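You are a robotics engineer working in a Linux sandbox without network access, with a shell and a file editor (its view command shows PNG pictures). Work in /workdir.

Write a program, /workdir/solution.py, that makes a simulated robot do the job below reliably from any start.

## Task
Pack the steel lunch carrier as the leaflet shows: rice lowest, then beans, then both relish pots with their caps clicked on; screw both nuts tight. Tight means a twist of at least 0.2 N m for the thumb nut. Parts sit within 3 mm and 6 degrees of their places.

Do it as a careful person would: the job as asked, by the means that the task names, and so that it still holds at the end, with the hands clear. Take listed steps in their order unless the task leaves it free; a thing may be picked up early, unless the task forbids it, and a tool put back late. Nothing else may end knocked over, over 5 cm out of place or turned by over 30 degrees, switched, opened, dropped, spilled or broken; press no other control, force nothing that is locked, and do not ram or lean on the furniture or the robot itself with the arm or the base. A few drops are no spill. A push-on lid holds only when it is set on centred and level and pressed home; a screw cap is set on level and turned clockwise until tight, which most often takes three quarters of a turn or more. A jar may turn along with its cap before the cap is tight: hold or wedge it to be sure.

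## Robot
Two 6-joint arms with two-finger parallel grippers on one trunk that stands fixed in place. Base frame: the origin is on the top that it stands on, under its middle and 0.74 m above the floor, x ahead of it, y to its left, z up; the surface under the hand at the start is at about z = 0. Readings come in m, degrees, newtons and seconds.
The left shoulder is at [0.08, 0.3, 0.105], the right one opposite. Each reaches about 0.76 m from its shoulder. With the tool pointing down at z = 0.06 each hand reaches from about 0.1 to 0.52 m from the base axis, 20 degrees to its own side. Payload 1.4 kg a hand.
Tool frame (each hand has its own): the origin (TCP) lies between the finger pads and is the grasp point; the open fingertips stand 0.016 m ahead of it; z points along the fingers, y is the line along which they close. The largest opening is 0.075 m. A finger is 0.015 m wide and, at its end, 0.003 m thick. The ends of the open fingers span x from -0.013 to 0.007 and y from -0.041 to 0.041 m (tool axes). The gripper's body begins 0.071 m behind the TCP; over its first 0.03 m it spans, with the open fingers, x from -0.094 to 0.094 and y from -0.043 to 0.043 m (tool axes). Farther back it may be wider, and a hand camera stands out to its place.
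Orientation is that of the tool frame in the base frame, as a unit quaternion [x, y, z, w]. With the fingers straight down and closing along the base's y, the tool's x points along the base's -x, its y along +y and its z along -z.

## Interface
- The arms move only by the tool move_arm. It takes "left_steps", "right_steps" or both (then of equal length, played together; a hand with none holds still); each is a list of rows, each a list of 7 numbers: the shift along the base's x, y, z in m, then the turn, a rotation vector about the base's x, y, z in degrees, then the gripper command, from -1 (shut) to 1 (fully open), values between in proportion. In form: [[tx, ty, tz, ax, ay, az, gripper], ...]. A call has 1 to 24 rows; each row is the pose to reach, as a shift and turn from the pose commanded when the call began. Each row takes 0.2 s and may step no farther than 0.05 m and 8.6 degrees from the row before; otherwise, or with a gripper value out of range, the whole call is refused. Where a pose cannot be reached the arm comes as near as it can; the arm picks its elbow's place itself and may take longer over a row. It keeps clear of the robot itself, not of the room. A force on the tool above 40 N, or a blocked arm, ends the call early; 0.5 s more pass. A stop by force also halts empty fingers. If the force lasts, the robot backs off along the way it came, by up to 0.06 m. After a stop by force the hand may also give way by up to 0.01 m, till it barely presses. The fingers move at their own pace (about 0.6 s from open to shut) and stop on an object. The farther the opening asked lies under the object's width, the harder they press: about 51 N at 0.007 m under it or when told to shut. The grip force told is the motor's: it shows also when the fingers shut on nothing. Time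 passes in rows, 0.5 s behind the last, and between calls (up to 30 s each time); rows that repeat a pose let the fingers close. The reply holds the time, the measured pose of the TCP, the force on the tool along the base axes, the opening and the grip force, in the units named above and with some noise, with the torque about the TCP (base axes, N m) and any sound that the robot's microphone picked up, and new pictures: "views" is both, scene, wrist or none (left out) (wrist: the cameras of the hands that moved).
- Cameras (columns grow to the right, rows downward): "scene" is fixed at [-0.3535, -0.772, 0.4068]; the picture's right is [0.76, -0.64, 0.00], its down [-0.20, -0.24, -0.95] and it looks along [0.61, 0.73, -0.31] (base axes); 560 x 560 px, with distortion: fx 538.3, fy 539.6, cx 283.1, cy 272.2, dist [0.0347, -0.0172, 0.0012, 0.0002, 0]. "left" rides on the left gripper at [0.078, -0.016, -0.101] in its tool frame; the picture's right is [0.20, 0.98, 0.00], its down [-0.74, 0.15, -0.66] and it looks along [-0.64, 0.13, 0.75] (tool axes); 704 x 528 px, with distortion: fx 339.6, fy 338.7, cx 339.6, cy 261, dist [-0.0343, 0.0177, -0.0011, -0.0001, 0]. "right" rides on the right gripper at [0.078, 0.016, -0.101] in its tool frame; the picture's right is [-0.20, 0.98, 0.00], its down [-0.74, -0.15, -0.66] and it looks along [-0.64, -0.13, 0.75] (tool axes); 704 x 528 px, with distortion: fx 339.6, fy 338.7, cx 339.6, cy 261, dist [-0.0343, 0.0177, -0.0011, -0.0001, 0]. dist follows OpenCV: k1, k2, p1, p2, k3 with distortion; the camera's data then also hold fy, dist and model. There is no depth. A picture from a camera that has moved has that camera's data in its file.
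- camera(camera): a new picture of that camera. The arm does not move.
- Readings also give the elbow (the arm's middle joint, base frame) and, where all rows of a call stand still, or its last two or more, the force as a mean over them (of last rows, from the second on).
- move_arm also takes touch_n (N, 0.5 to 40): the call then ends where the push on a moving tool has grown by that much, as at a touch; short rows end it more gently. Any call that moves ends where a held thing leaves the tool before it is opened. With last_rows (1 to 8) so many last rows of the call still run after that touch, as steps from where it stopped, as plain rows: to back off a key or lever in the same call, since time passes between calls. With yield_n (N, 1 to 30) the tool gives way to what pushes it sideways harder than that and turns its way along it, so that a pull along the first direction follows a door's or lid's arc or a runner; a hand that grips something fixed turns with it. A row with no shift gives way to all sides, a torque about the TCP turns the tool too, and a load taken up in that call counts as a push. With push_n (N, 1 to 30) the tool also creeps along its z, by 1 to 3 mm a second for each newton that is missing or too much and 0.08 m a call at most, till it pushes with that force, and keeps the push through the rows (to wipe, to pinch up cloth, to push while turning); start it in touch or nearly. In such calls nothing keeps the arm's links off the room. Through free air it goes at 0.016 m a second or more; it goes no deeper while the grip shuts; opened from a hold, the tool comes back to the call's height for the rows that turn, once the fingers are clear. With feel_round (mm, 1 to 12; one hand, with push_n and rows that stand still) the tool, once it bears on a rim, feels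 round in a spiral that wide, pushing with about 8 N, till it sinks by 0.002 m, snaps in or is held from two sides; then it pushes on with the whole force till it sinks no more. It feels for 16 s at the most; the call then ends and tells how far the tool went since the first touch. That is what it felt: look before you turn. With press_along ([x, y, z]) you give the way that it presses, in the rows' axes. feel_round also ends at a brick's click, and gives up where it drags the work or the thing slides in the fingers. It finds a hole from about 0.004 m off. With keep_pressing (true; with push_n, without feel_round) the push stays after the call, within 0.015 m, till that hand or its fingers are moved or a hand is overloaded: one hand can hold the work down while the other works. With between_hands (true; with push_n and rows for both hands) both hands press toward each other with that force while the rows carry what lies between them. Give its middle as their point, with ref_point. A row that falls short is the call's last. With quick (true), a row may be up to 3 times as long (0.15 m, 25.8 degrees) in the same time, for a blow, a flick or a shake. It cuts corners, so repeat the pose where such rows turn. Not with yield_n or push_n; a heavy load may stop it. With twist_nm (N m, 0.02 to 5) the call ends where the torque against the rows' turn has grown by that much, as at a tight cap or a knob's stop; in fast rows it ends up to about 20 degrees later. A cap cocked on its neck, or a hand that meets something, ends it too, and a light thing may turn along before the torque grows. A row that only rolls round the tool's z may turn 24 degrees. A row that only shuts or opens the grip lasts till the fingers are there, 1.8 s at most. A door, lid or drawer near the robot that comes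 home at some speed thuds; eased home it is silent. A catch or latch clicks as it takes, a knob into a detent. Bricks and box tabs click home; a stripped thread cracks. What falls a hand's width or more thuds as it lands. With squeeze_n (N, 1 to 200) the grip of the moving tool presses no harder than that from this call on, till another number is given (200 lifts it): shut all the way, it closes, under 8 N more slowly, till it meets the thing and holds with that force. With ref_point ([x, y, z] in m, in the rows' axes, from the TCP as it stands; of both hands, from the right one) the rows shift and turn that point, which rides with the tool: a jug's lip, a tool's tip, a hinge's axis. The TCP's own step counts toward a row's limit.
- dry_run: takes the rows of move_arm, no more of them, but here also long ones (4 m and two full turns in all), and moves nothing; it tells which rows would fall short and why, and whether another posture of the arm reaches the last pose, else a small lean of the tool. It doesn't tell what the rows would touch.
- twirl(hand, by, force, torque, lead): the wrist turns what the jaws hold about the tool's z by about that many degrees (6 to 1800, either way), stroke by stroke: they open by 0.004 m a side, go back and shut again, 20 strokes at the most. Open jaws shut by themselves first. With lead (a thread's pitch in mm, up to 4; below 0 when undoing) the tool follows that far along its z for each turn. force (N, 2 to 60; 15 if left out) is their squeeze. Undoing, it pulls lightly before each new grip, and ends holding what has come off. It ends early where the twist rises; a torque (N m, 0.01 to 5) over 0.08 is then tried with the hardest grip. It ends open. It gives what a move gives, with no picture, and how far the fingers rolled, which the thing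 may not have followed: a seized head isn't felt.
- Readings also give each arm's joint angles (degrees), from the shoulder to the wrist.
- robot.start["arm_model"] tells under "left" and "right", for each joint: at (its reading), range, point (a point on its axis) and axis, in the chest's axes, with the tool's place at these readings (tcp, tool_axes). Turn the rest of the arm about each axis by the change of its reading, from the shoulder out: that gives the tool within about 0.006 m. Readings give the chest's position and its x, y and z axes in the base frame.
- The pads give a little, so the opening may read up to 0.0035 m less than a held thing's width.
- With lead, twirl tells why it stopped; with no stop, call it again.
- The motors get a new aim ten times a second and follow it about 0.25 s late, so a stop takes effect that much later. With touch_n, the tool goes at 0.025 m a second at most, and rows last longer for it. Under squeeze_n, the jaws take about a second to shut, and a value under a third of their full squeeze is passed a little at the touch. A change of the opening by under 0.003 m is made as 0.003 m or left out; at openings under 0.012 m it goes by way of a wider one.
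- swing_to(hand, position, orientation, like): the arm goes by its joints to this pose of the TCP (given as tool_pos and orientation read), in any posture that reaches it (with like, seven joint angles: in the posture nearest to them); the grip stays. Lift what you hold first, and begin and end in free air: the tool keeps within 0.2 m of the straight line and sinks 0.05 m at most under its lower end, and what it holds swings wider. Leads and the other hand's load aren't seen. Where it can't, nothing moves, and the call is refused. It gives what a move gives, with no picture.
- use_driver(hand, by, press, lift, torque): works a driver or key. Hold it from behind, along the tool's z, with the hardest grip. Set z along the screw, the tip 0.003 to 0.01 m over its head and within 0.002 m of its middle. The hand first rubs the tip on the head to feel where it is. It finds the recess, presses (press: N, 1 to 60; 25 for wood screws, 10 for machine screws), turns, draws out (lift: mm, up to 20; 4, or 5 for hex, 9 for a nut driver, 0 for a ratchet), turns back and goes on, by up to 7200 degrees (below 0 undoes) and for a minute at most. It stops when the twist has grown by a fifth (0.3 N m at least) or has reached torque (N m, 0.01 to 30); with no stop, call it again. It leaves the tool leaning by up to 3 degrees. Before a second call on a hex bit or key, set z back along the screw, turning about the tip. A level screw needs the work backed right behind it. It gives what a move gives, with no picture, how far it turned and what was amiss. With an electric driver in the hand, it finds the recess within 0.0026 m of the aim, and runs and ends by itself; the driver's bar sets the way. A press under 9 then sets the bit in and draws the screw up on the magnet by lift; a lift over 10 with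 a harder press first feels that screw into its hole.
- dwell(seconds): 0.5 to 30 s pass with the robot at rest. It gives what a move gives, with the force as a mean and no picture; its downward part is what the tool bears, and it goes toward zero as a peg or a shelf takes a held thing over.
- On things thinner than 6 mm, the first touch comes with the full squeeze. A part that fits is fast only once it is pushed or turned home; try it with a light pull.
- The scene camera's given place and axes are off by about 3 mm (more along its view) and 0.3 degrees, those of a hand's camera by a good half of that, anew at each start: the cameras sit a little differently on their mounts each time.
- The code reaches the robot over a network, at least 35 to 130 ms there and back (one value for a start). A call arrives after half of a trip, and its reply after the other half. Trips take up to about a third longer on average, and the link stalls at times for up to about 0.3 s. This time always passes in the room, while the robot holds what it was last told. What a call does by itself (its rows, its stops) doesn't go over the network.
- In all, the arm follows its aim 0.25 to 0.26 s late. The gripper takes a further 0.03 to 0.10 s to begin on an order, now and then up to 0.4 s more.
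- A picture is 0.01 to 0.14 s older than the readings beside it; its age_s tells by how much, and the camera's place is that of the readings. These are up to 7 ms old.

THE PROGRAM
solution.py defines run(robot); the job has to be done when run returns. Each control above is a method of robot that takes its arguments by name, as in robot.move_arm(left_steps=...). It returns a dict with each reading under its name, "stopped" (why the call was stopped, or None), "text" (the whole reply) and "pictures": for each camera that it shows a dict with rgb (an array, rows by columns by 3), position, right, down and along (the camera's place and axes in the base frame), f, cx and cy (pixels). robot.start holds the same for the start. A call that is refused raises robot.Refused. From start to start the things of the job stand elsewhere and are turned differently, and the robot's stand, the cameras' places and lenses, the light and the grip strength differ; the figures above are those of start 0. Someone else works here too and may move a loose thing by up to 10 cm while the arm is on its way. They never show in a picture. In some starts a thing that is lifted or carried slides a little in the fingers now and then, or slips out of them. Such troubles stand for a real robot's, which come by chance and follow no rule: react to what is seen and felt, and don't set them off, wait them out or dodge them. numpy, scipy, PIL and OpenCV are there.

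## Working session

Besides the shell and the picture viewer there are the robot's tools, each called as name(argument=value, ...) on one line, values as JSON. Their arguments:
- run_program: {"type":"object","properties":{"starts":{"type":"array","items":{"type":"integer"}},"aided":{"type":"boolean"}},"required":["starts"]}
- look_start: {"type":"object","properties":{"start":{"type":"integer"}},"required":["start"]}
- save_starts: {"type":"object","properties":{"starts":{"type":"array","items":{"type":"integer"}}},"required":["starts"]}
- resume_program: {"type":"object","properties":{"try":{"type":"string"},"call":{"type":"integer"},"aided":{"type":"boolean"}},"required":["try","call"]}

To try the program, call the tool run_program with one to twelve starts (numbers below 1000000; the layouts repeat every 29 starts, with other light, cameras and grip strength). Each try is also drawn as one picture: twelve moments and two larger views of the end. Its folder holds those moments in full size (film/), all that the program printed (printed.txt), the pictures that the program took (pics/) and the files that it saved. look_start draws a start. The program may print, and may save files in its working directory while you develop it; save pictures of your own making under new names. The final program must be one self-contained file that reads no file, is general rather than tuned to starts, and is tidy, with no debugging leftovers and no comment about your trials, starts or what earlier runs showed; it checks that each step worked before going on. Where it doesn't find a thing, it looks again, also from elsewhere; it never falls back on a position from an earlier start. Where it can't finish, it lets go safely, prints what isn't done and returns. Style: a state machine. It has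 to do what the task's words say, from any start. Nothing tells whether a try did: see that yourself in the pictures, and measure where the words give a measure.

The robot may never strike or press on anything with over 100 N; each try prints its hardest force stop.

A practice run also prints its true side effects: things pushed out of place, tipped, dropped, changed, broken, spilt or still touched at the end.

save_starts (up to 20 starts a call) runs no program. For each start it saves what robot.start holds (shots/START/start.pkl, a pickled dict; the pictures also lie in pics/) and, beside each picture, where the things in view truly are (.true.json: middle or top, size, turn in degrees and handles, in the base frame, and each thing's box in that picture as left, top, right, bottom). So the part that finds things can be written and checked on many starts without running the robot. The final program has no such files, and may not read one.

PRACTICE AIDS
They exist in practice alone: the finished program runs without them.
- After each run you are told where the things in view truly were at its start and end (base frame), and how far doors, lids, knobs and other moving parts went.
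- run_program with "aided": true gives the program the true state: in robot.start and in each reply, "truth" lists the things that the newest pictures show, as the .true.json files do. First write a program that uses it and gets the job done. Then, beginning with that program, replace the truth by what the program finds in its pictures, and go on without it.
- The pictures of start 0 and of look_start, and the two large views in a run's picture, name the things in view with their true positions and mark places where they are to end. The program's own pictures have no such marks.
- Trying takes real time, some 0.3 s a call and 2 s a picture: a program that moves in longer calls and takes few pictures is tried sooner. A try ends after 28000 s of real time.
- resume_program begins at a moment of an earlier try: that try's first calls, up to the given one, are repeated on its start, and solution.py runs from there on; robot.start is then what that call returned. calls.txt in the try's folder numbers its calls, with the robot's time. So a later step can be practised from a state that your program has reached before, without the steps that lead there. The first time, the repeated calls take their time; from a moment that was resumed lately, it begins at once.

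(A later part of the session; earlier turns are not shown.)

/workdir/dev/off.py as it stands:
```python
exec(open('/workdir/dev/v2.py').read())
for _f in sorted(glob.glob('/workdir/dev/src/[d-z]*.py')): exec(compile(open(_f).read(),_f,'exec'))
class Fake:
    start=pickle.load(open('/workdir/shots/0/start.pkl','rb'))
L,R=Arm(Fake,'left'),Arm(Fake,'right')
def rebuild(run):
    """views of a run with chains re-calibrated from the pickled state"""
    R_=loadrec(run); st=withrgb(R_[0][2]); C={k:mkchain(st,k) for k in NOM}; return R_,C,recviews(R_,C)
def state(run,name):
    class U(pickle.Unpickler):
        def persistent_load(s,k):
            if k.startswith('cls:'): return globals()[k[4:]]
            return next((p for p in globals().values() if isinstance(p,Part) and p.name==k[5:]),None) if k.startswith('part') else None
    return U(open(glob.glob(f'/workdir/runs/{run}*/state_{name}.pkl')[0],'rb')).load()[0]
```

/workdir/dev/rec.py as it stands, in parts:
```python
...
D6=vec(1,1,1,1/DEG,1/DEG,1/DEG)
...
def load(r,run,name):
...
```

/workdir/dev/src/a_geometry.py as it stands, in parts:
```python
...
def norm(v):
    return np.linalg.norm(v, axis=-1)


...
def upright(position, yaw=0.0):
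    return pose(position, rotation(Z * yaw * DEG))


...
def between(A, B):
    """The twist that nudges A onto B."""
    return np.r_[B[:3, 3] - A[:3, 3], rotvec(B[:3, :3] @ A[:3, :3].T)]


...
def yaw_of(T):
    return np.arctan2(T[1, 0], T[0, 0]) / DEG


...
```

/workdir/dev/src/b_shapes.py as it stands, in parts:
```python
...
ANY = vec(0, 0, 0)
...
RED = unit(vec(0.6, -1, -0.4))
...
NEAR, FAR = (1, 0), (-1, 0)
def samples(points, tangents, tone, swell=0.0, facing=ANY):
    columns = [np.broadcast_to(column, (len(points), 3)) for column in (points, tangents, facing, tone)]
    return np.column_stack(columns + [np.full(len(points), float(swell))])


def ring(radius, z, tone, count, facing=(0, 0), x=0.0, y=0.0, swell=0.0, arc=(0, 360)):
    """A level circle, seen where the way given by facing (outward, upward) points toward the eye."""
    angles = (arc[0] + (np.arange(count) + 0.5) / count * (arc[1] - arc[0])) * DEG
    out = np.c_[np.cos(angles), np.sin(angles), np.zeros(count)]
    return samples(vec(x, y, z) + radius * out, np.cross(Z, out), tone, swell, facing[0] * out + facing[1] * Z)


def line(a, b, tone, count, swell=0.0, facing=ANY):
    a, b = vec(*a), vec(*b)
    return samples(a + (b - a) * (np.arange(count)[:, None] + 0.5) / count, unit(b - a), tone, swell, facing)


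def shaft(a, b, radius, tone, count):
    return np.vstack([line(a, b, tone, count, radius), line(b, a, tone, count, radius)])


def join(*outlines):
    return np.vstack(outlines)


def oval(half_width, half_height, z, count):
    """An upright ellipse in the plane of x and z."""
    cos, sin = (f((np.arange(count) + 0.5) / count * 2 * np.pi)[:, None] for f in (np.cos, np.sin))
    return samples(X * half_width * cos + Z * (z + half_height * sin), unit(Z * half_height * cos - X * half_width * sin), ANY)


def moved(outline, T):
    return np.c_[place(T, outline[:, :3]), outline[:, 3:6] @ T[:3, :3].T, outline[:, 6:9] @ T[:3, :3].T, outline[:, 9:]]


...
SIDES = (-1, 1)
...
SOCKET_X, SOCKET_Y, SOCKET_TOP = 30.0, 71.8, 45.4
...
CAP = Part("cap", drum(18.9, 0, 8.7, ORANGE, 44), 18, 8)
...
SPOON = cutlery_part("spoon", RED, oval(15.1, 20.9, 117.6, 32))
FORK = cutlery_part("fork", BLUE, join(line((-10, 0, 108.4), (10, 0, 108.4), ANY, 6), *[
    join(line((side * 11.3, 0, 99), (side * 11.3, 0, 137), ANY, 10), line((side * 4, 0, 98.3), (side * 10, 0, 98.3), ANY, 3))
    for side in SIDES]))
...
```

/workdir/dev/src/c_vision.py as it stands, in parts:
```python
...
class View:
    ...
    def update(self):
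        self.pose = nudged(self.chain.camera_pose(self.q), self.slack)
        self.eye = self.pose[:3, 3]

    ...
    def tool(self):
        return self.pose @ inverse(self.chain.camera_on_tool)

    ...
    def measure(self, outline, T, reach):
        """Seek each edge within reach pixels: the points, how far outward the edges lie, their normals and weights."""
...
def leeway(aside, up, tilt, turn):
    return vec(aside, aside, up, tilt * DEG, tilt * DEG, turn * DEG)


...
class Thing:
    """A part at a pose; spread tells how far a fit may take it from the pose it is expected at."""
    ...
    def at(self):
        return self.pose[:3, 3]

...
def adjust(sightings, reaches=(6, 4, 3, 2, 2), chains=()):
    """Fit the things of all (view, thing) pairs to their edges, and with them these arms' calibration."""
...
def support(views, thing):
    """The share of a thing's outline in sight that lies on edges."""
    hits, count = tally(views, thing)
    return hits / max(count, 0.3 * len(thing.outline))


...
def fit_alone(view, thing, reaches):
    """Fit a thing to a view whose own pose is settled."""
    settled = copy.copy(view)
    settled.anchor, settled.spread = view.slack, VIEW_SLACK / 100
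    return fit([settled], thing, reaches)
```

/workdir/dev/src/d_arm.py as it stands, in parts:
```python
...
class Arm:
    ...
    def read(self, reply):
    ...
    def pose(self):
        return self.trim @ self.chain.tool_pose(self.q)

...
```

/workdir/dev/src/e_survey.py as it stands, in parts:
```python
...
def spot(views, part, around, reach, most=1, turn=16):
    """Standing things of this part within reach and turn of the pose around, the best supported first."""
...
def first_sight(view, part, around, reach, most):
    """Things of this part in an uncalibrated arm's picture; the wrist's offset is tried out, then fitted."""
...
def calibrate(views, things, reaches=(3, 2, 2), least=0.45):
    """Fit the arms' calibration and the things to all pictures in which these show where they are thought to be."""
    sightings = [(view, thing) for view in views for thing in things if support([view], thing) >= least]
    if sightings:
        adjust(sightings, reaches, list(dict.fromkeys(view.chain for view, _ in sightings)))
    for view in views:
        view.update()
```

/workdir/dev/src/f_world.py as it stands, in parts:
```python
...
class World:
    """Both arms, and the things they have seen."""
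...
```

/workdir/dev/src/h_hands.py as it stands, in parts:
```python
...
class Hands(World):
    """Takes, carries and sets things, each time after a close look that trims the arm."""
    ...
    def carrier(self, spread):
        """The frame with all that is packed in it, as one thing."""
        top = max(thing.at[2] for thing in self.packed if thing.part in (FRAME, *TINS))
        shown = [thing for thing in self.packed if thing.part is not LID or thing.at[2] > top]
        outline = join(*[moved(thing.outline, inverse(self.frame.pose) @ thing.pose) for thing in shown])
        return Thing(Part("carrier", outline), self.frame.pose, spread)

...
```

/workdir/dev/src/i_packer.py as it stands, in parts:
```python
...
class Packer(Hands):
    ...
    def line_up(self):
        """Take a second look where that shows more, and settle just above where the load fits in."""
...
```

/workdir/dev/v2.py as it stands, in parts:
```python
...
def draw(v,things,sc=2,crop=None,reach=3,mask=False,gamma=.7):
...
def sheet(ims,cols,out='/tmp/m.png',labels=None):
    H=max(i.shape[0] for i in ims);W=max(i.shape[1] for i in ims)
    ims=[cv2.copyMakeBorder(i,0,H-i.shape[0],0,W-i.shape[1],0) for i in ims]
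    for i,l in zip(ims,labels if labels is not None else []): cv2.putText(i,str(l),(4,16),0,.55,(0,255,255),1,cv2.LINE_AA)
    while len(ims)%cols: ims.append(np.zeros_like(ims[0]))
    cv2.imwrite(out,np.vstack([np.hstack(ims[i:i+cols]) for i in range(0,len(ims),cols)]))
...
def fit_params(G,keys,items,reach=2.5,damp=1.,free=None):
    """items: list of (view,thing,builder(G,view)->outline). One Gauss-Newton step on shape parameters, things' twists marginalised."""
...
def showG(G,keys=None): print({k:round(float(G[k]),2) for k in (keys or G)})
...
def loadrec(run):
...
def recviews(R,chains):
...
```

View /tmp/m.png

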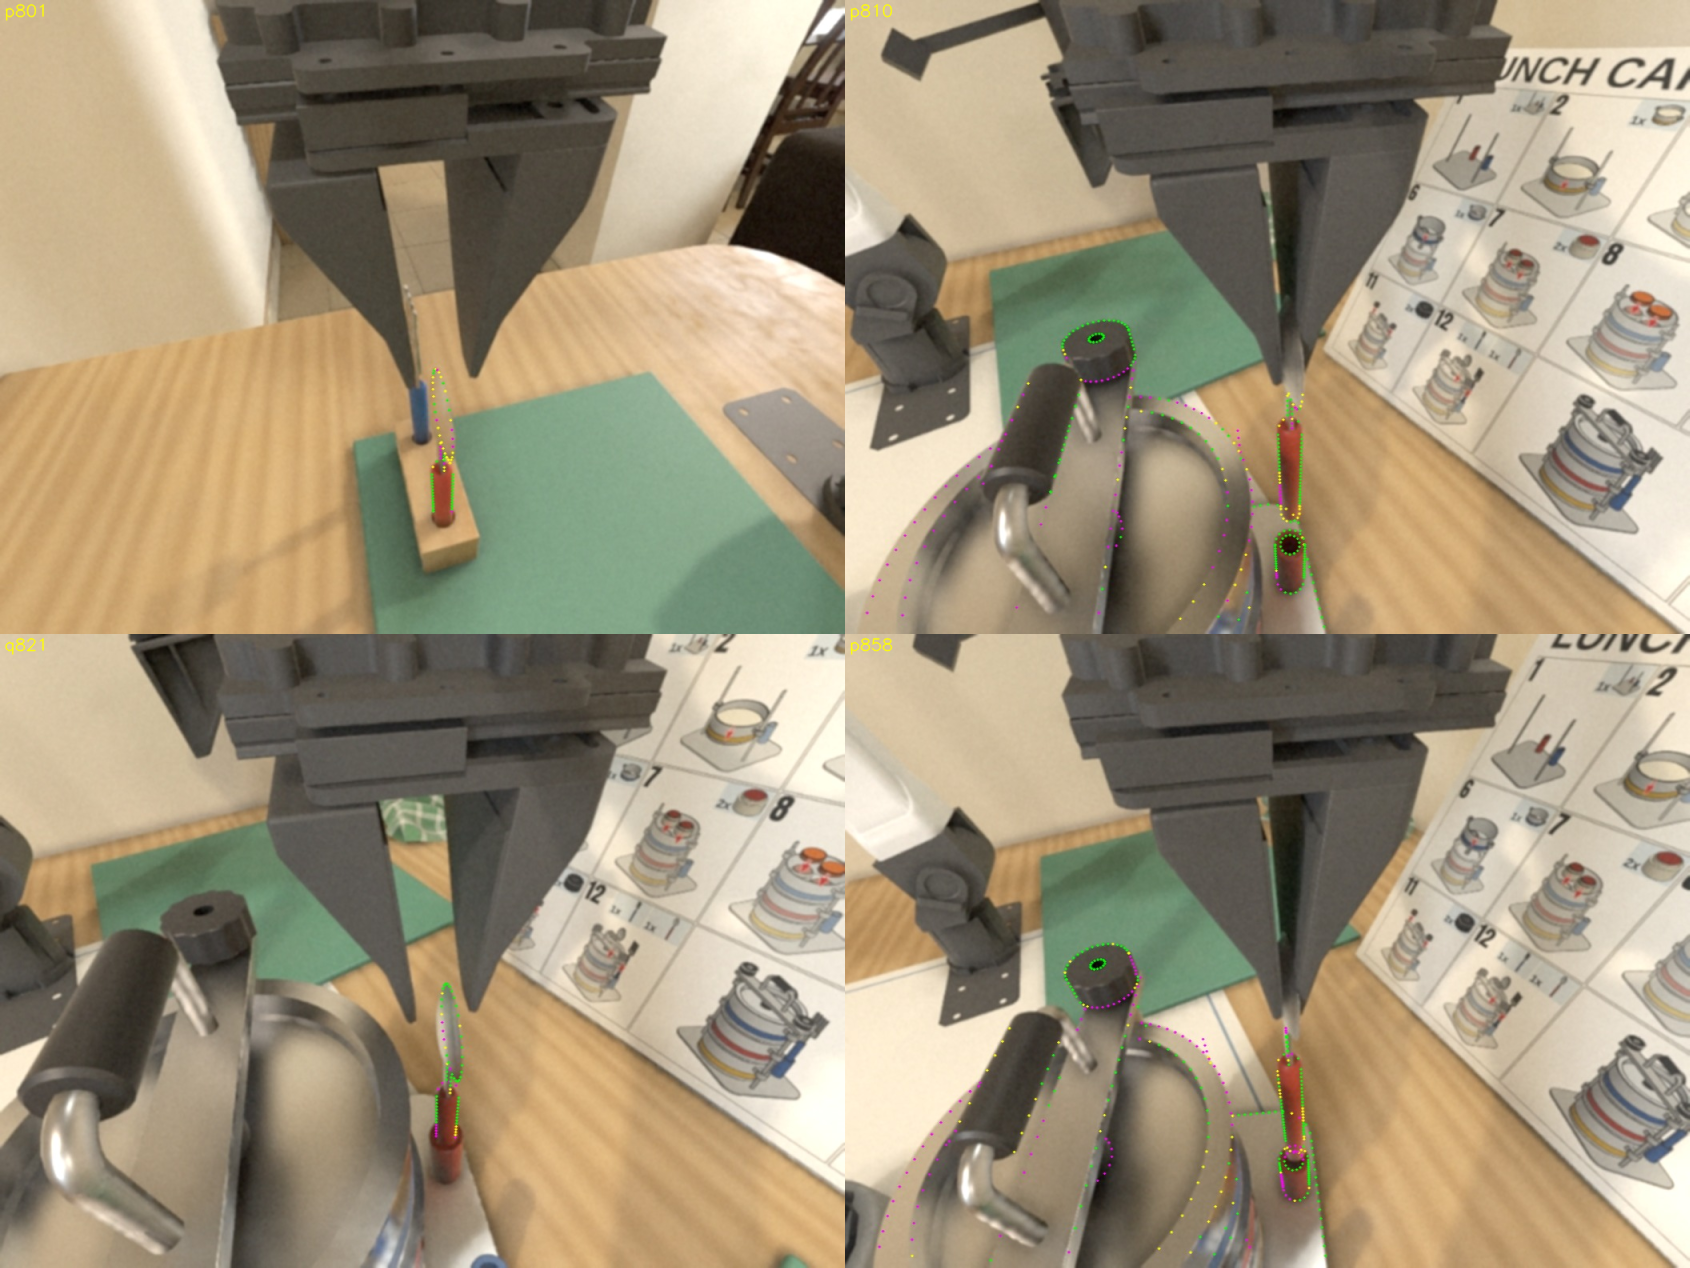

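```bash
cd /workdir; cat dev/v2.py | head -60; cat > /tmp/a.py <<'E'
import pickle
f=open('/workdir/runs/033_start3/rec.pkl','rb'); R=[]
while True:
    try: R.append(pickle.load(f))
    except EOFError: break
for i,(n,kw,d) in enumerate(R):
    if n=='camera' and i+358>797:
        for t in d.get('truth',[]):
            if 'spoon' in t['name']: print(i+358,{k:v for k,v in t.items() if k not in('name','box')})
print([t for t in R[-1][2].get('truth',[])][:3])
E
python3 /tmp/a.py; ls runs/033_start3/pics | tail -30 | tr '\n' ' '
```

```text
# offline: load the sources, plus drawing helpers
import pickle,os,sys,glob,json,time
for _f in ('a_geometry','b_shapes','c_vision'): exec(compile(open(f'/workdir/dev/src/{_f}.py').read(),_f,'exec'))
np.set_printoptions(precision=2,suppress=True,linewidth=220)
NOM={'left':pose((77.7,-16.1,-101.1),rotation(vec(-34.35,-27.95,74.71)*DEG)),'right':pose((77.6,16.1,-101.0),rotation(vec(-29.51,-36.23,96.83)*DEG))}
def mkview(d,side,chain,hide=True):
    q=chain.solve(read_pose(d,side),np.array(d[side+'_joint angles'])[chain.real]*DEG,False)
    v=View(d['pictures'][side],chain,q,d[side+'_width']*1000); v.rgb=d['pictures'][side]['rgb']; v.d=d
    return v.hide_hand() if hide else v
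def draw(v,things,sc=2,crop=None,reach=3,mask=False,gamma=.7):
    im=(255*np.clip(v.image[:,:,::-1]*.8,0,1)**gamma).astype(np.uint8)
    if mask: im[v.clear==0]=im[v.clear==0]*[1,.7,.7]
    im=cv2.resize(im,None,fx=sc,fy=sc,interpolation=cv2.INTER_CUBIC); U=[]
    for t in things:
        P,off,n,w=v.measure(t.outline,t.pose,reach); uv=v.project(P); U.append(uv)
        for u,o,ww in zip(uv,off,w):
            cv2.circle(im,tuple(((u+.5)*sc*16-8).astype(int)),18,(0,255,0) if ww>.5 and abs(o)<.7 else (0,255,255) if ww>.3 and abs(o)<1.5 else (255,0,255),-1,cv2.LINE_AA,4)
    if crop and len(np.vstack(U)):
        c=(np.median(np.vstack(U),0)*sc).astype(int); im=cv2.getRectSubPix(im,(crop,crop),(float(c[0]),float(c[1])))
    return im[::-1,::-1].copy()
def sheet(ims,cols,out='/tmp/m.png',labels=None):
    H=max(i.shape[0] for i in ims);W=max(i.shape[1] for i in ims)
    ims=[cv2.copyMakeBorder(i,0,H-i.shape[0],0,W-i.shape[1],0) for i in ims]
    for i,l in zip(ims,labels if labels is not None else []): cv2.putText(i,str(l),(4,16),0,.55,(0,255,255),1,cv2.LINE_AA)
    while len(ims)%cols: ims.append(np.zeros_like(ims[0]))
    cv2.imwrite(out,np.vstack([np.hstack(ims[i:i+cols]) for i in range(0,len(ims),cols)]))
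def shots():
    for s in sorted(map(int,os.listdir('/workdir/shots'))):
        f=f'/workdir/shots/{s}/start.pkl'
        if os.path.exists(f): yield s,pickle.load(open(f,'rb'))
def fit_params(G,keys,items,reach=2.5,damp=1.,free=None):
    """items: list of (view,thing,builder(G,view)->outline). One Gauss-Newton step on shape parameters, things' twists marginalised."""
    K=len(keys); th=list(dict.fromkeys(t for _,t,_ in items)); N=K+6*len(th)
    H=np.diag(np.concatenate([np.full(K,damp)]+[t.spread**-2. for t in th])); g=np.zeros(N); R=[]
    for v,t,b in items:
        t.outline=b(G,v); off,w,J=edge_terms(v,t,reach)
        if not len(off): continue
        _,uv,n,seen=v.trace(t.outline,t.pose)
        Jk=np.stack([((v.trace(b({**G,k:G[k]+.01},v),t.pose)[1]-uv)*n).sum(1)[seen]/.01 for k in keys],1)
        Jf=np.c_[Jk,J[:,:6]]; ix=np.r_[np.arange(K),K+6*th.index(t)+np.arange(6)]; w=w/(1+(off/(reach/3))**2)**2
        H[np.ix_(ix,ix)]+=(Jf.T*w)@Jf; g[ix]+=(Jf.T*w)@off; R.append(off[w>0])
    x=np.linalg.solve(H,g)
    for i,k in enumerate(keys): G[k]+=x[i]
    for i,t in enumerate(th): t.pose=nudged(t.pose,x[K+6*i:K+6*i+6])
    for v,t,b in items: t.outline=b(G,v)
    return np.median(abs(np.concatenate(R)))
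def showG(G,keys=None): print({k:round(float(G[k]),2) for k in (keys or G)})
def mkchain(st,side):
    c=Chain(st,side); m0=c.mount; find_mount(mkview(st,side,c,False)); return c
def joint(G,keys,items,chains,reaches,expected,damp=.3):
    views=list(dict.fromkeys(v for v,_,_ in items)); things=list(dict.fromkeys(t for _,t,_ in items))
    owners=views+things+list(chains)+['G']; spreads=[VIEW_SLACK]*len(views)+[t.spread for t in things]+[c.SPREAD for c in chains]+[np.full(len(keys),1/damp)]
    ends=np.cumsum([len(s) for s in spreads]); slots={o:np.arange(e-len(s),e) for o,s,e in zip(owners,spreads,ends)}; st=np.concatenate(spreads)**-2.
    for reach in reaches:
        strain=np.concatenate([v.slack for v in views]+[between(expected.setdefault(t,t.pose),t.pose) for t in things]+[c.calibration for c in chains]+[np.zeros(len(keys))])
        var={}
        for b in set(b for _,_,b in items):
            o=b(G); var[b]=(o,[(i,p) for i,p in ((i,b({**G,k:G[k]+.01})) for i,k in enumerate(keys)) if p.shape==o.shape and abs(p-o).max()>0])
        terms=[]
        for v,t,b in items:
801 {'centre': [0.321, -0.363, 0.078], 'size': [0.03, 0.01, 0.141], 'yaw': -91.0, 'tilt': 0, 'foot_top_z': [0.008, 0.149]}
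806 {'centre': [0.319, -0.363, 0.123], 'size': [0.03, 0.01, 0.141], 'yaw': -90.0, 'tilt': 1, 'foot_top_z': [0.052, 0.193]}
810 {'centre': [0.257, -0.064, 0.135], 'size': [0.03, 0.01, 0.141], 'yaw': 69.0, 'tilt': 7, 'foot_top_z': [0.064, 0.207]}
821 {'centre': [0.259, -0.063, 0.076], 'size': [0.03, 0.01, 0.141], 'yaw': 65.0, 'tilt': 0, 'foot_top_z': [0.006, 0.147]}
824 {'centre': [0.259, -0.063, 0.076], 'size': [0.03, 0.01, 0.141], 'yaw': 65.0, 'tilt': 0, 'foot_top_z': [0.006, 0.147]}
830 {'centre': [0.259, -0.065, 0.124], 'size': [0.03, 0.01, 0.141], 'yaw': 65.0, 'tilt': 0, 'foot_top_z': [0.054, 0.195]}
833 {'centre': [0.258, -0.061, 0.127], 'size': [0.03, 0.01, 0.141], 'yaw': 68.0, 'tilt': 2, 'foot_top_z': [0.056, 0.198]}
846 {'centre': [0.258, -0.063, 0.076], 'size': [0.03, 0.01, 0.141], 'yaw': 68.0, 'tilt': 0, 'foot_top_z': [0.006, 0.147]}
849 {'centre': [0.258, -0.063, 0.076], 'size': [0.03, 0.01, 0.141], 'yaw': 68.0, 'tilt': 0, 'foot_top_z': [0.006, 0.147]}
855 {'centre': [0.258, -0.062, 0.124], 'size': [0.03, 0.01, 0.141], 'yaw': 70.0, 'tilt': 0, 'foot_top_z': [0.053, 0.194]}
858 {'centre': [0.261, -0.06, 0.129], 'size': [0.03, 0.01, 0.141], 'yaw': 76.0, 'tilt': 4, 'foot_top_z': [0.057, 0.2]}
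867 {'centre': [0.259, -0.06, 0.128], 'size': [0.03, 0.01, 0.141], 'yaw': 76.0, 'tilt': 4, 'foot_top_z': [0.057, 0.199]}
873 {'centre': [0.233, -0.252, 0.111], 'size': [0.03, 0.01, 0.141], 'yaw': 104.0, 'tilt': 7, 'foot_top_z': [0.039, 0.182]}
876 {'centre': [0.264, -0.06, 0.131], 'size': [0.03, 0.01, 0.141], 'yaw': 77.0, 'tilt': 3, 'foot_top_z': [0.06, 0.202]}
883 {'centre': [0.259, -0.063, 0.13], 'size': [0.03, 0.01, 0.141], 'yaw': 77.0, 'tilt': 5, 'foot_top_z': [0.059, 0.202]}
890 {'centre': [0.262, -0.061, 0.132], 'size': [0.03, 0.01, 0.141], 'yaw': 77.0, 'tilt': 4, 'foot_top_z': [0.061, 0.203]}
897 {'centre': [0.261, -0.061, 0.131], 'size': [0.03, 0.01, 0.141], 'yaw': 77.0, 'tilt': 4, 'foot_top_z': [0.059, 0.202]}
915 {'centre': [0.32, -0.486, 0.007], 'size': [0.03, 0.01, 0.141], 'yaw': 50.0, 'tilt': 95, 'foot_top_z': [-0.004, 0.019]}
917 {'centre': [0.32, -0.486, 0.007], 'size': [0.03, 0.01, 0.141], 'yaw': 50.0, 'tilt': 95, 'foot_top_z': [-0.004, 0.019]}
920 {'centre': [0.32, -0.486, 0.007], 'size': [0.03, 0.01, 0.141], 'yaw': 50.0, 'tilt': 95, 'foot_top_z': [-0.004, 0.019]}
923 {'centre': [0.32, -0.486, 0.007], 'size': [0.03, 0.01, 0.141], 'yaw': 50.0, 'tilt': 95, 'foot_top_z': [-0.004, 0.019]}
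926 {'centre': [0.32, -0.486, 0.007], 'size': [0.03, 0.01, 0.141], 'yaw': 50.0, 'tilt': 95, 'foot_top_z': [-0.004, 0.019]}
929 {'centre': [0.32, -0.486, 0.007], 'size': [0.03, 0.01, 0.141], 'yaw': 50.0, 'tilt': 95, 'foot_top_z': [-0.004, 0.019]}
932 {'centre': [0.32, -0.486, 0.007], 'size': [0.03, 0.01, 0.141], 'yaw': 50.0, 'tilt': 95, 'foot_top_z': [-0.004, 0.019]}
935 {'centre': [0.32, -0.486, 0.007], 'size': [0.03, 0.01, 0.141], 'yaw': 50.0, 'tilt': 95, 'foot_top_z': [-0.004, 0.019]}
938 {'centre': [0.32, -0.486, 0.007], 'size': [0.03, 0.01, 0.141], 'yaw': 50.0, 'tilt': 95, 'foot_top_z': [-0.004, 0.019]}
941 {'centre': [0.32, -0.486, 0.007], 'size': [0.03, 0.01, 0.141], 'yaw': 50.0, 'tilt': 95, 'foot_top_z': [-0.004, 0.019]}
944 {'centre': [0.32, -0.486, 0.007], 'size': [0.03, 0.01, 0.141], 'yaw': 50.0, 'tilt': 95, 'foot_top_z': [-0.004, 0.019]}
947 {'centre': [0.32, -0.486, 0.007], 'size': [0.03, 0.01, 0.141], 'yaw': 50.0, 'tilt': 95, 'foot_top_z': [-0.004, 0.019]}
950 {'centre': [0.32, -0.486, 0.007], 'size': [0.03, 0.01, 0.141], 'yaw': 50.0, 'tilt': 95, 'foot_top_z': [-0.004, 0.019]}
952 {'centre': [0.32, -0.486, 0.007], 'size': [0.03, 0.01, 0.141], 'yaw': 50.0, 'tilt': 95, 'foot_top_z': [-0.004, 0.019]}
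955 {'centre': [0.32, -0.486, 0.007], 'size': [0.03, 0.01, 0.141], 'yaw': 50.0, 'tilt': 95, 'foot_top_z': [-0.004, 0.019]}
958 {'centre': [0.32, -0.486, 0.007], 'size': [0.03, 0.01, 0.141], 'yaw': 50.0, 'tilt': 95, 'foot_top_z': [-0.004, 0.019]}
961 {'centre': [0.32, -0.486, 0.007], 'size': [0.03, 0.01, 0.141], 'yaw': 50.0, 'tilt': 95, 'foot_top_z': [-0.004, 0.019]}
964 {'centre': [0.32, -0.486, 0.007], 'size': [0.03, 0.01, 0.141], 'yaw': 50.0, 'tilt': 95, 'foot_top_z': [-0.004, 0.019]}
967 {'centre': [0.32, -0.486, 0.007], 'size': [0.03, 0.01, 0.141], 'yaw': 50.0, 'tilt': 95, 'foot_top_z': [-0.004, 0.019]}
970 {'centre': [0.32, -0.486, 0.007], 'size': [0.03, 0.01, 0.141], 'yaw': 50.0, 'tilt': 95, 'foot_top_z': [-0.004, 0.019]}
973 {'centre': [0.32, -0.486, 0.007], 'size': [0.03, 0.01, 0.141], 'yaw': 50.0, 'tilt': 95, 'foot_top_z': [-0.004, 0.019]}
[{'name': 'lunch carrier frame', 'centre': [0.194, -0.07, 0.084], 'size': [0.16, 0.141, 0.168], 'yaw': -111.0, 'tilt': 0, 'foot_top_z': [0.0, 0.168]}, {'name': 'rice tin', 'centre': [0.181, -0.065, 0.029], 'size': [0.144, 0.1, 0.046], 'yaw': -111.0, 'tilt': 0, 'foot_top_z': [0.006, 0.052]}, {'name': 'dished tin lid', 'centre': [0.181, -0.064, 0.143], 'size': [0.104, 0.104, 0.013], 'yaw': 81.0, 'tilt': 0, 'foot_top_z': [0.137, 0.15]}]
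918_right.json 918_right.png 921_right.json 921_right.png 927_right.json 927_right.png 930_right.json 930_right.png 939_right.json 939_right.png 945_right.json 945_right.png 948_right.json 948_right.png 955_right.json 955_right.png 963_right.json 963_right.png 970_right.json 970_right.png 988_right.json 988_right.png 990_right.json 990_right.png 993_right.json 993_right.png 996_right.json 996_right.png 999_right.json 999_right.png 
```

```bash
cd /workdir; sed -n '60,200p' dev/v2.py; ls runs/; ls runs/033_start3/pics | tr '\n' ' ' | sed 's/[0-9]*_right.json //g' | cut -c1-900
```

```text
        for v,t,b in items:
            t.outline=var[b][0]; off,w,J=edge_terms(v,t,reach)
            if not len(off): continue
            P_,uv,n,seen=v.trace(t.outline,t.pose); seen&=v.unblocked(P_); Jk=np.zeros((len(off),len(keys)))
            for i,p in var[b][1]: Jk[:,i]=((v.trace(p,t.pose)[1]-uv)*n).sum(1)[seen]/.01
            ix=np.r_[slots[t],slots[v]]
            if v.chain in chains: J=np.c_[J,J[:,6:]@v.chain.camera_jacobian(v.q)]; ix=np.r_[ix,slots[v.chain]]
            terms.append((off,w,np.c_[J,Jk],np.r_[ix,slots['G']]))
        x=np.zeros(len(strain))
        for sc in reach*vec(1,.5,.25,.2):
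            H,g=np.diag(st),-st*strain
            for off,w,J,ix in terms:
                W=J.T*w/(1+((off-J@x[ix])/sc)**2)**2; H[np.ix_(ix,ix)]+=W@J; g[ix]+=W@off
            x=np.linalg.solve(H,g)
        for c in chains: c.calibration=c.calibration+x[slots[c]]
        for t in things: t.pose=nudged(t.pose,x[slots[t]])
        for v in views: v.slack=v.slack+x[slots[v]]; v.update()
        for i,k in enumerate(keys): G[k]+=x[slots['G']][i]
    for v,t,b in items: t.outline=b(G)
    return np.median(abs(np.concatenate([o[w>0] for o,w,_,_ in terms])))
D6=vec(1,1,1,1/DEG,1/DEG,1/DEG)
def loadrec(run):
    d=glob.glob(f'/workdir/runs/{run}*')[0]; out=[]; f=open(d+'/rec.pkl','rb')
    try:
        while True: out.append(pickle.load(f))
    except EOFError: pass
    files=sorted(glob.glob(d+'/pics/*.png'),key=lambda p:int(os.path.basename(p).split('_')[0])); by={}
    for p in files: by.setdefault(os.path.basename(p)[:-4].split('_')[1],[]).append(p)
    for n,kw,r in out:
        for k,p in r['pictures'].items():
            if by.get(k): p['file']=by[k].pop(0)
    return out
def withrgb(r):
    r=dict(r); r['pictures']={k:dict(p,rgb=cv2.imread(p['file'])[:,:,::-1]) for k,p in r['pictures'].items() if 'file' in p}; return r
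def recviews(R,chains):
    out=[]; last=None; Q={k:c.at for k,c in chains.items()}; PLAY=vec(.12,0,0,0,0,0)*DEG
    for i,(n,kw,r) in enumerate(R):
        if 'left_tool_pos' in r:
            last=r
            for k,c in chains.items():
                m=c.solve(read_pose(r,k),np.array(r[k+'_joint angles'])[c.real]*DEG,False); Q[k]=np.clip(Q[k],m-PLAY,m+PLAY)
        for side in r['pictures']:
            if side in chains:
                d=withrgb(r); v=View(d['pictures'][side],chains[side],Q[side],last[side+'_width']*1000).hide_hand(); v.rgb=d['pictures'][side]['rgb']; v.side=side; v.n=i; v.d=last; out.append(v)
    return out
002_start1
004_start0
005_start9
006_start1
006_start9
007_start9
008_start0
008_start12
008_start20
008_start3
008_start7
009_start3
010_start3
011_start3
012_start3
013_start3
014_start3
015_start3
016_start3
017_start3
018_start3
019_start3
020_start3
021_start3
022_start3
023_start3
024_start3
025_start3
026_start3
027_start3
028_start3
029_start3
030_start3
031_start3
032_start3
033_start3
1003_right.png 1006_right.png 1009_right.png 1013_right.png 1016_right.png 1019_right.png 1023_right.png 1026_right.png 1028_right.png 1031_right.png 1034_right.png 1037_right.png 1040_right.png 1044_right.png 1047_right.png 1050_right.png 411_right.png 416_right.png 422_right.png 426_right.png 531_right.png 536_right.png 542_right.png 546_right.png 647_right.png 650_right.png 695_right.png 699_right.png 749_right.png 752_right.png 769_right.png 772_right.png 852_right.png 855_right.png 868_right.png 872_right.png 877_right.png 881_right.png 892_right.png 896_right.png 902_right.png 905_right.png 918_right.png 921_right.png 927_right.png 930_right.png 939_right.png 945_right.png 948_right.png 955_right.png 963_right.png 970_right.png 988_right.png 990_right.png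 993_right.png 996_right.png 999_right.png 
```

```bash
cd /workdir; cat > /tmp/a.py <<'E'
import cv2,numpy as np
ims=[]
for n in (872,877,881,892,905,918):
    im=cv2.imread(f'runs/033_start3/pics/{n}_right.png')[::-1,::-1]
    c=im[270:490,330:410]
    ims.append(cv2.resize(c,None,fx=4,fy=4,interpolation=cv2.INTER_CUBIC))
cv2.imwrite('/tmp/m.png',np.hstack(ims))
E
python3 /tmp/a.py
```

```text
(no output)
```

View /tmp/m.png

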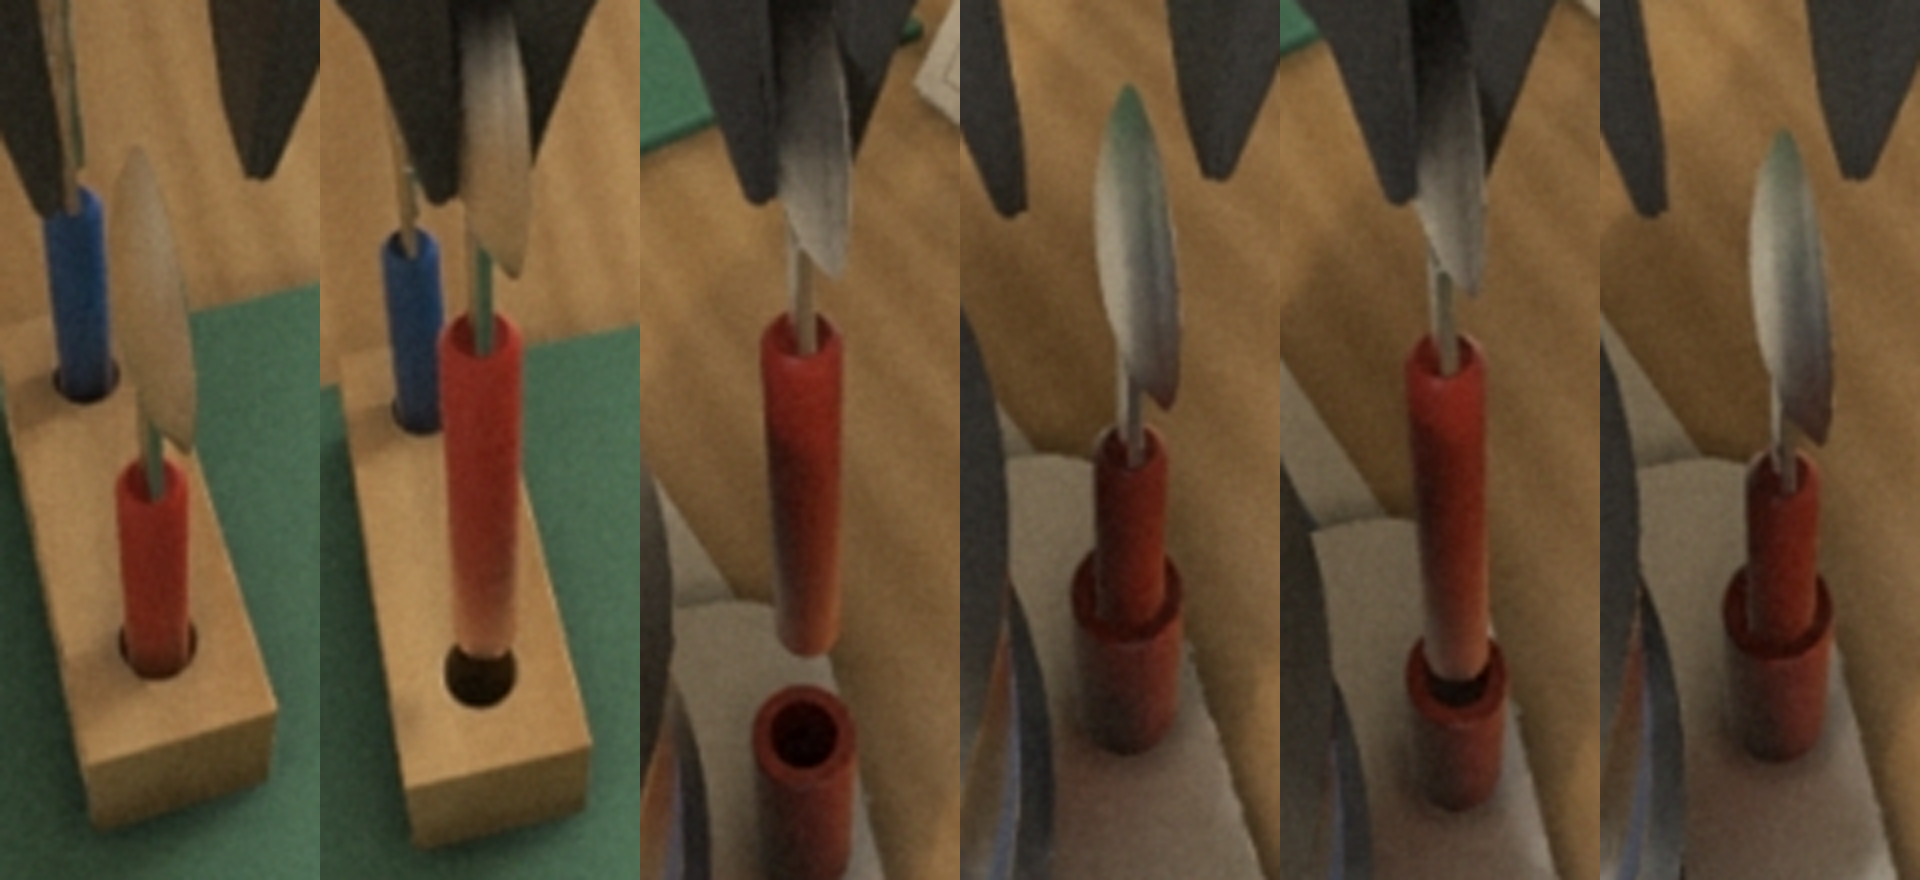

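```bash
cd /workdir; for d in runs/008_* runs/009* runs/01[0-5]*; do echo $d $(ls $d/pics | grep -c right.png) $(ls $d | grep state | tr '\n' ' '); done; ls runs/033_start3 | grep state; python3 - <<'E'
import json,glob
for f in sorted(glob.glob('/workdir/shots/3/*/*.true.json')+glob.glob('/workdir/shots/3/*.true.json'))[:3]:
    d=json.load(open(f))
    for t in (d if isinstance(d,list) else d.get('things',d.get('truth'))):
        if any(k in t['name'] for k in ('spoon','fork','block','stand','rest')): print(t)
E
```

```text
runs/008_start0 8
runs/008_start12 8
runs/008_start20 8
runs/008_start3 8
runs/008_start7 8
runs/009_start3 1
runs/010_start3 1
runs/011_start3 9
runs/012_start3 6
runs/013_start3 7 state_a.pkl state_b.pkl
runs/014_start3 0
runs/015_start3 0
state_s11.pkl
state_s12.pkl
state_s13.pkl
state_s14.pkl
state_s15.pkl
state_s16.pkl
state_s17.pkl
{'name': 'red lunch spoon', 'centre': [0.321, -0.363, 0.078], 'size': [0.03, 0.01, 0.141], 'yaw': -91.0, 'tilt': 0, 'foot_top_z': [0.008, 0.149]}
{'name': 'blue lunch fork', 'centre': [0.321, -0.413, 0.077], 'size': [0.022, 0.01, 0.138], 'yaw': -91.0, 'tilt': 0, 'foot_top_z': [0.008, 0.146]}
{'name': 'red lunch spoon', 'centre': [0.321, -0.363, 0.078], 'size': [0.03, 0.01, 0.141], 'yaw': -91.0, 'tilt': 0, 'foot_top_z': [0.008, 0.149], 'box': [-34, -12, 198, 30]}
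{'name': 'blue lunch fork', 'centre': [0.321, -0.413, 0.077], 'size': [0.022, 0.01, 0.138], 'yaw': -91.0, 'tilt': 0, 'foot_top_z': [0.008, 0.146], 'box': [-33, 15, 98, 48]}
{'name': 'red lunch spoon', 'centre': [0.321, -0.363, 0.078], 'size': [0.03, 0.01, 0.141], 'yaw': -91.0, 'tilt': 0, 'foot_top_z': [0.008, 0.149]}
{'name': 'blue lunch fork', 'centre': [0.321, -0.413, 0.077], 'size': [0.022, 0.01, 0.138], 'yaw': -91.0, 'tilt': 0, 'foot_top_z': [0.008, 0.146]}
```

```bash
cd /workdir; cat > dev/cut.py <<'E'
exec(open('/workdir/dev/off.py').read())
def say(*a): pass
def resurvey(run):
    R_,C,V=rebuild(run); V=[v for v in V if v.side=='right' and v.n>0]
    area=World.AREAS['right']; stock=World.STOCK['right']; found=[]; views=[]
    for view in V:
        if view.eye[1]>-200 and len(views)>=3: continue
        view.blockers=found; views.append(view)
        if found: view.update(); line_up(view,found); calibrate(views,found,(8,6,4,3,2),.15)
        else: found+=first_sight(view,CAP,area,(150,170),3)
        for part,count in stock.items():
            lack=count-sum(t.part is part for t in found)
            if lack>0: found+=[n for n in spot([view],part,area,(150,170),count) if all(norm(n.at-o.at)>20 for o in found)][:lack]
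        calibrate(views,found)
    return views,found,C['right']
D={}
for run in ('008_start0','008_start12','008_start20','008_start7','008_start3'):
    D[run]=resurvey(run); print(run,len(D[run][0]),[(t.part.name,t.at.round(),round(yaw_of(t.pose))) for t in D[run][1] if t.part in (SPOON,FORK)],len(D[run][1]))
ims=[]
for run in ('008_start0','008_start12'):
    views,found,c=D[run]
    for v in views:
        T=[t for t in found if t.part in (SPOON,FORK)]
        if len(v.measure(T[0].outline,T[0].pose,3)[0])>30: ims.append(draw(v,T,3,560))
sheet(ims[:6],3)
def bundle(builders,G,keys,runs=None):
    items=[];chains=[]
    for run,(views,found,c) in D.items():
        chains.append(c)
        for v in views:
            for t in found:
                if support([v],t)>.35:
                    items.append((v,t,builders.setdefault(t.part,(lambda o:lambda G:o)(t.part.outline))))
    return items,chains
if len(sys.argv)>1: exec(open(sys.argv[1]).read())
E
time python3 dev/cut.py
```

```text
008_start0 6 [('spoon', array([ 337., -384.,    8.]), 87), ('fork', array([ 338., -434.,    8.]), 89)] 9
008_start12 6 [('spoon', array([ 292., -355.,    8.]), 91), ('fork', array([ 293., -406.,    8.]), 77)] 9
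008_start20 6 [('spoon', array([ 325., -362.,    8.]), 94), ('fork', array([ 333., -413.,    8.]), 94)] 8
008_start7 6 [('spoon', array([ 376., -360.,    8.]), 88), ('fork', array([ 375., -409.,    8.]), 83)] 9
008_start3 6 [('fork', array([ 303., -428.,    8.]), 106), ('spoon', array([ 296., -370.,    8.]), 86)] 9
real	2m21.104s
user	2m18.293s
sys	0m0.290s
```

View /tmp/m.png

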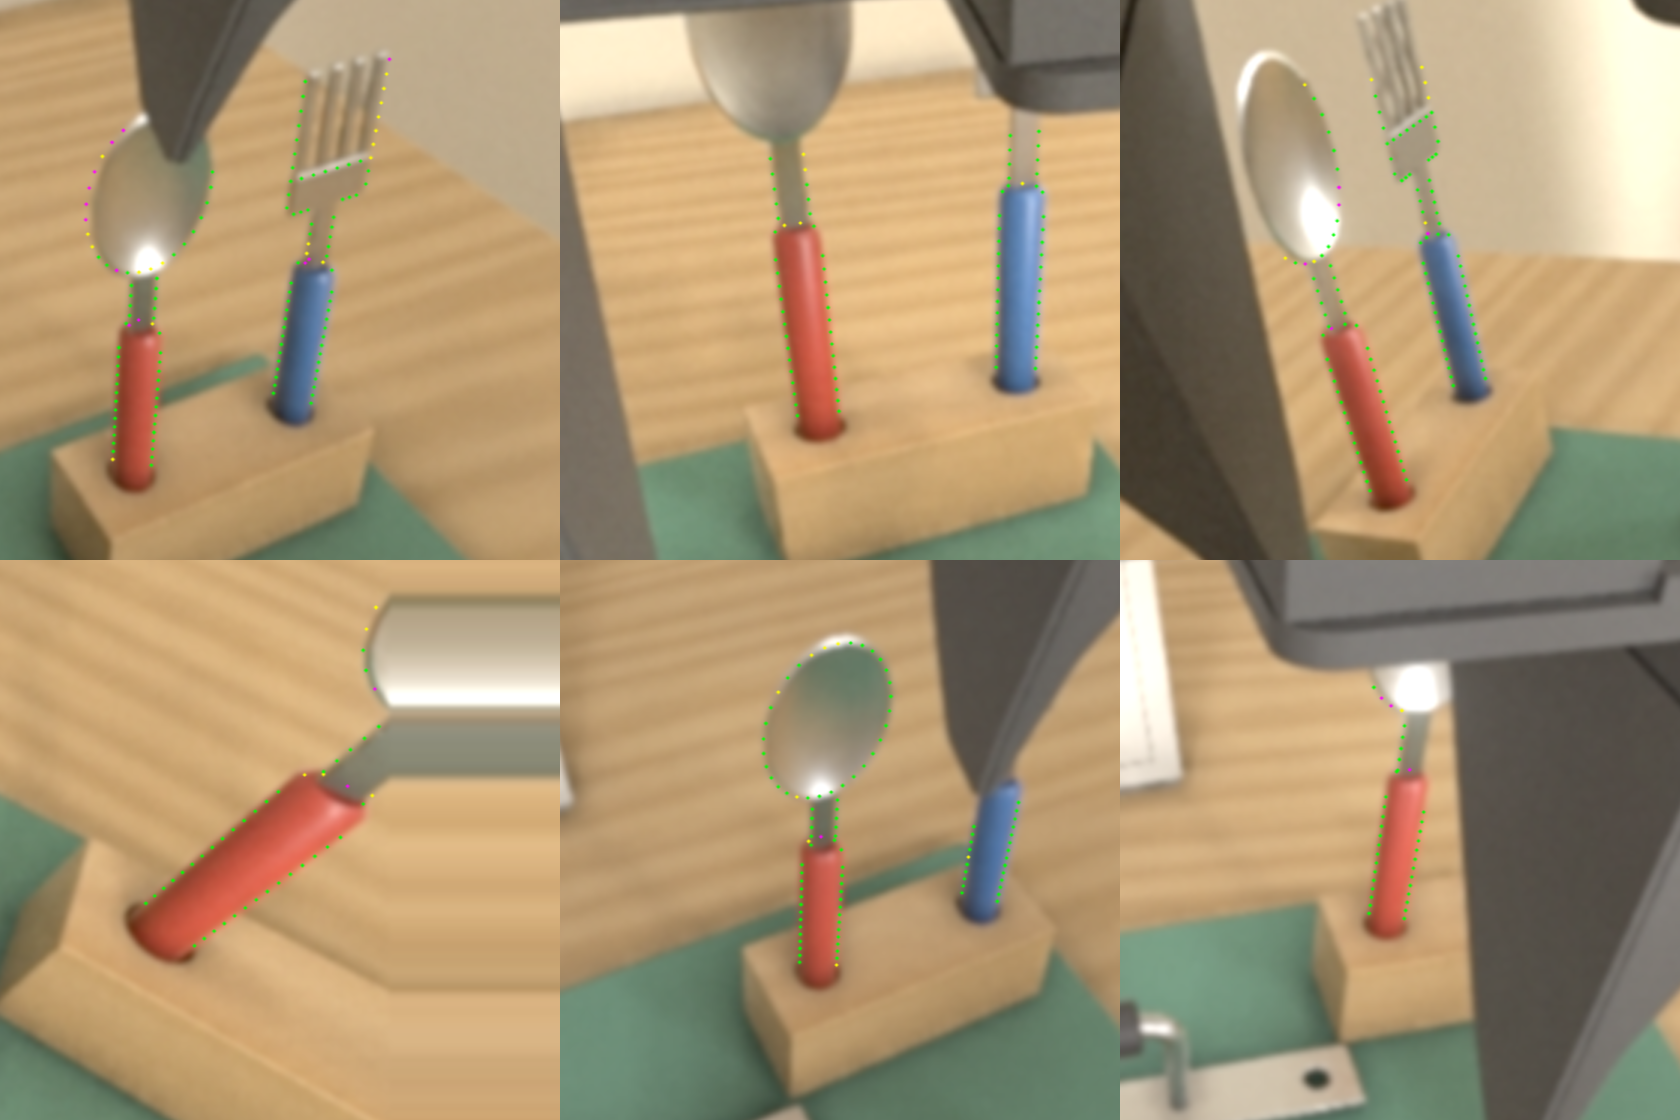

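```bash
cd /workdir; cat > dev/cut2.py <<'E'
exec(open('/workdir/dev/off.py').read())
def say(*a,**k): pass
drawn=say; chance=say
W=state('033','s17'); R_=loadrec('033')
for t in W.things: t.outline=t.part.outline
V={v.n+358:v for v in recviews(R_,{'right':W.right.chain}) if v.n+358>797}
def lens(hw,hh,z,sw,count):
    o=oval(hw-sw,hh-sw,z,count); o=samples(o[:,:3],o[:,3:6],ANY,sw,-Y)
    return join(o,moved(o,upright((0,0,0),180)))
def spoon(G,foot=False):
    o=[shaft((0,0,41),(0,0,G['zt']-4),G['r'],RED,14),ring(G['rt']-1,G['zt']-1,RED,12,FAR,swell=1),*[line((s*G['nw'],0,82),(s*G['nw'],0,96),ANY,5) for s in SIDES],lens(G['hw'],G['hh'],G['zc'],G['sw'],32)]
    if foot: o+=[shaft((0,0,5),(0,0,41),G['r'],RED,9),ring(G['rb']-G['sb'],G['z0']+G['sb'],RED,14,(1,0),swell=G['sb'])]
    return join(*o)
held=lambda G:spoon(G,True); stand=lambda G:spoon(G)
G=dict(zt=78,r=4.8,rt=4.3,nw=3.2,hw=15,hh=22,zc=119,sw=1.3,rb=4.8,sb=3.3,z0=0)
items=[]; ex={}
for n,z,b in ((821,6,stand),(824,6,stand),(846,6,stand),(849,6,stand),(830,54,held),(855,53,held),(833,56.3,held)):
    v=V[n]; v.blockers=W.packed; v.spread=Hands.CLOSE
    c=W.carrier(leeway(1.5,.05,.03,.5)); adjust([(v,c)],Hands.NEARING); v.anchor=v.slack.copy()
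    T=c.pose@pose((-SOCKET_X,SOCKET_Y,z)); 
    if b is held: T=upright((*v.tool[:2,3],T[2,3]),yaw_of(T))
    t=Thing(SPOON,T,leeway(.3,.1,.3,4) if b is stand else leeway(5,.3,.3 if n!=833 else 1.5,2)); t.outline=b(G); v.blockers=[]
    print(n,fit_alone(v,t,Hands.NEARING),between(T,t.pose)*D6,v.slack*D6); items.append((v,t,b))
keys=['zt','r','rt','hh','zc','sw','z0','sb']
for it in range(12):
    e=fit_params(G,keys,items,3 if it<6 else 2,damp=3.)
    for v,t,b in items: fit_alone(v,t,(2,2))
showG(G); print(e)
for v,t,b in items: print(support([v],t),between(t.expected,t.pose)*D6)
sheet([draw(v,[t],4,800)[:,270:530] for v,t,b in items],7)
E
time python3 dev/cut2.py
```

```text
821 0.6274349724990101 [ 0.14 -0.15 -0.    0.3   0.31 -0.78] [ 0.58 -0.76  0.28  0.18  0.23  0.03]
824 0.6618318507895652 [ 0.16 -0.14 -0.    0.17  0.19 -0.92] [ 0.39 -0.59  0.02  0.14  0.21  0.05]
846 0.6551200014269312 [ 0.11 -0.1   0.    0.19  0.3   1.28] [ 0.43 -0.42  0.05  0.11  0.16  0.06]
849 0.634583160551441 [ 0.14 -0.12 -0.    0.15  0.15  1.37] [ 0.47 -0.63  0.02  0.19  0.16  0.05]
830 0.5600833457710529 [1.1  2.43 0.01 0.1  0.14 1.11] [ 0.62 -0.46  0.36  0.16  0.24  0.05]
855 0.6449118667363484 [ 3.36  6.75  0.02 -0.03  0.01 -0.07] [ 0.53 -0.28  0.15  0.13  0.14  0.03]
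833 0.7892394519365441 [ 2.52  0.02  0.   -0.25 -0.47  0.28] [ 0.55 -0.54  0.48  0.13  0.26  0.06]Traceback (most recent call last):
  File "/workdir/dev/cut2.py", line 26, in <module>
    e=fit_params(G,keys,items,3 if it<6 else 2,damp=3.)
  File "<string>", line 36, in fit_params
TypeError: <lambda>() takes 1 positional argument but 2 were given

real	0m3.652s
user	0m2.857s
sys	0m0.533s
```

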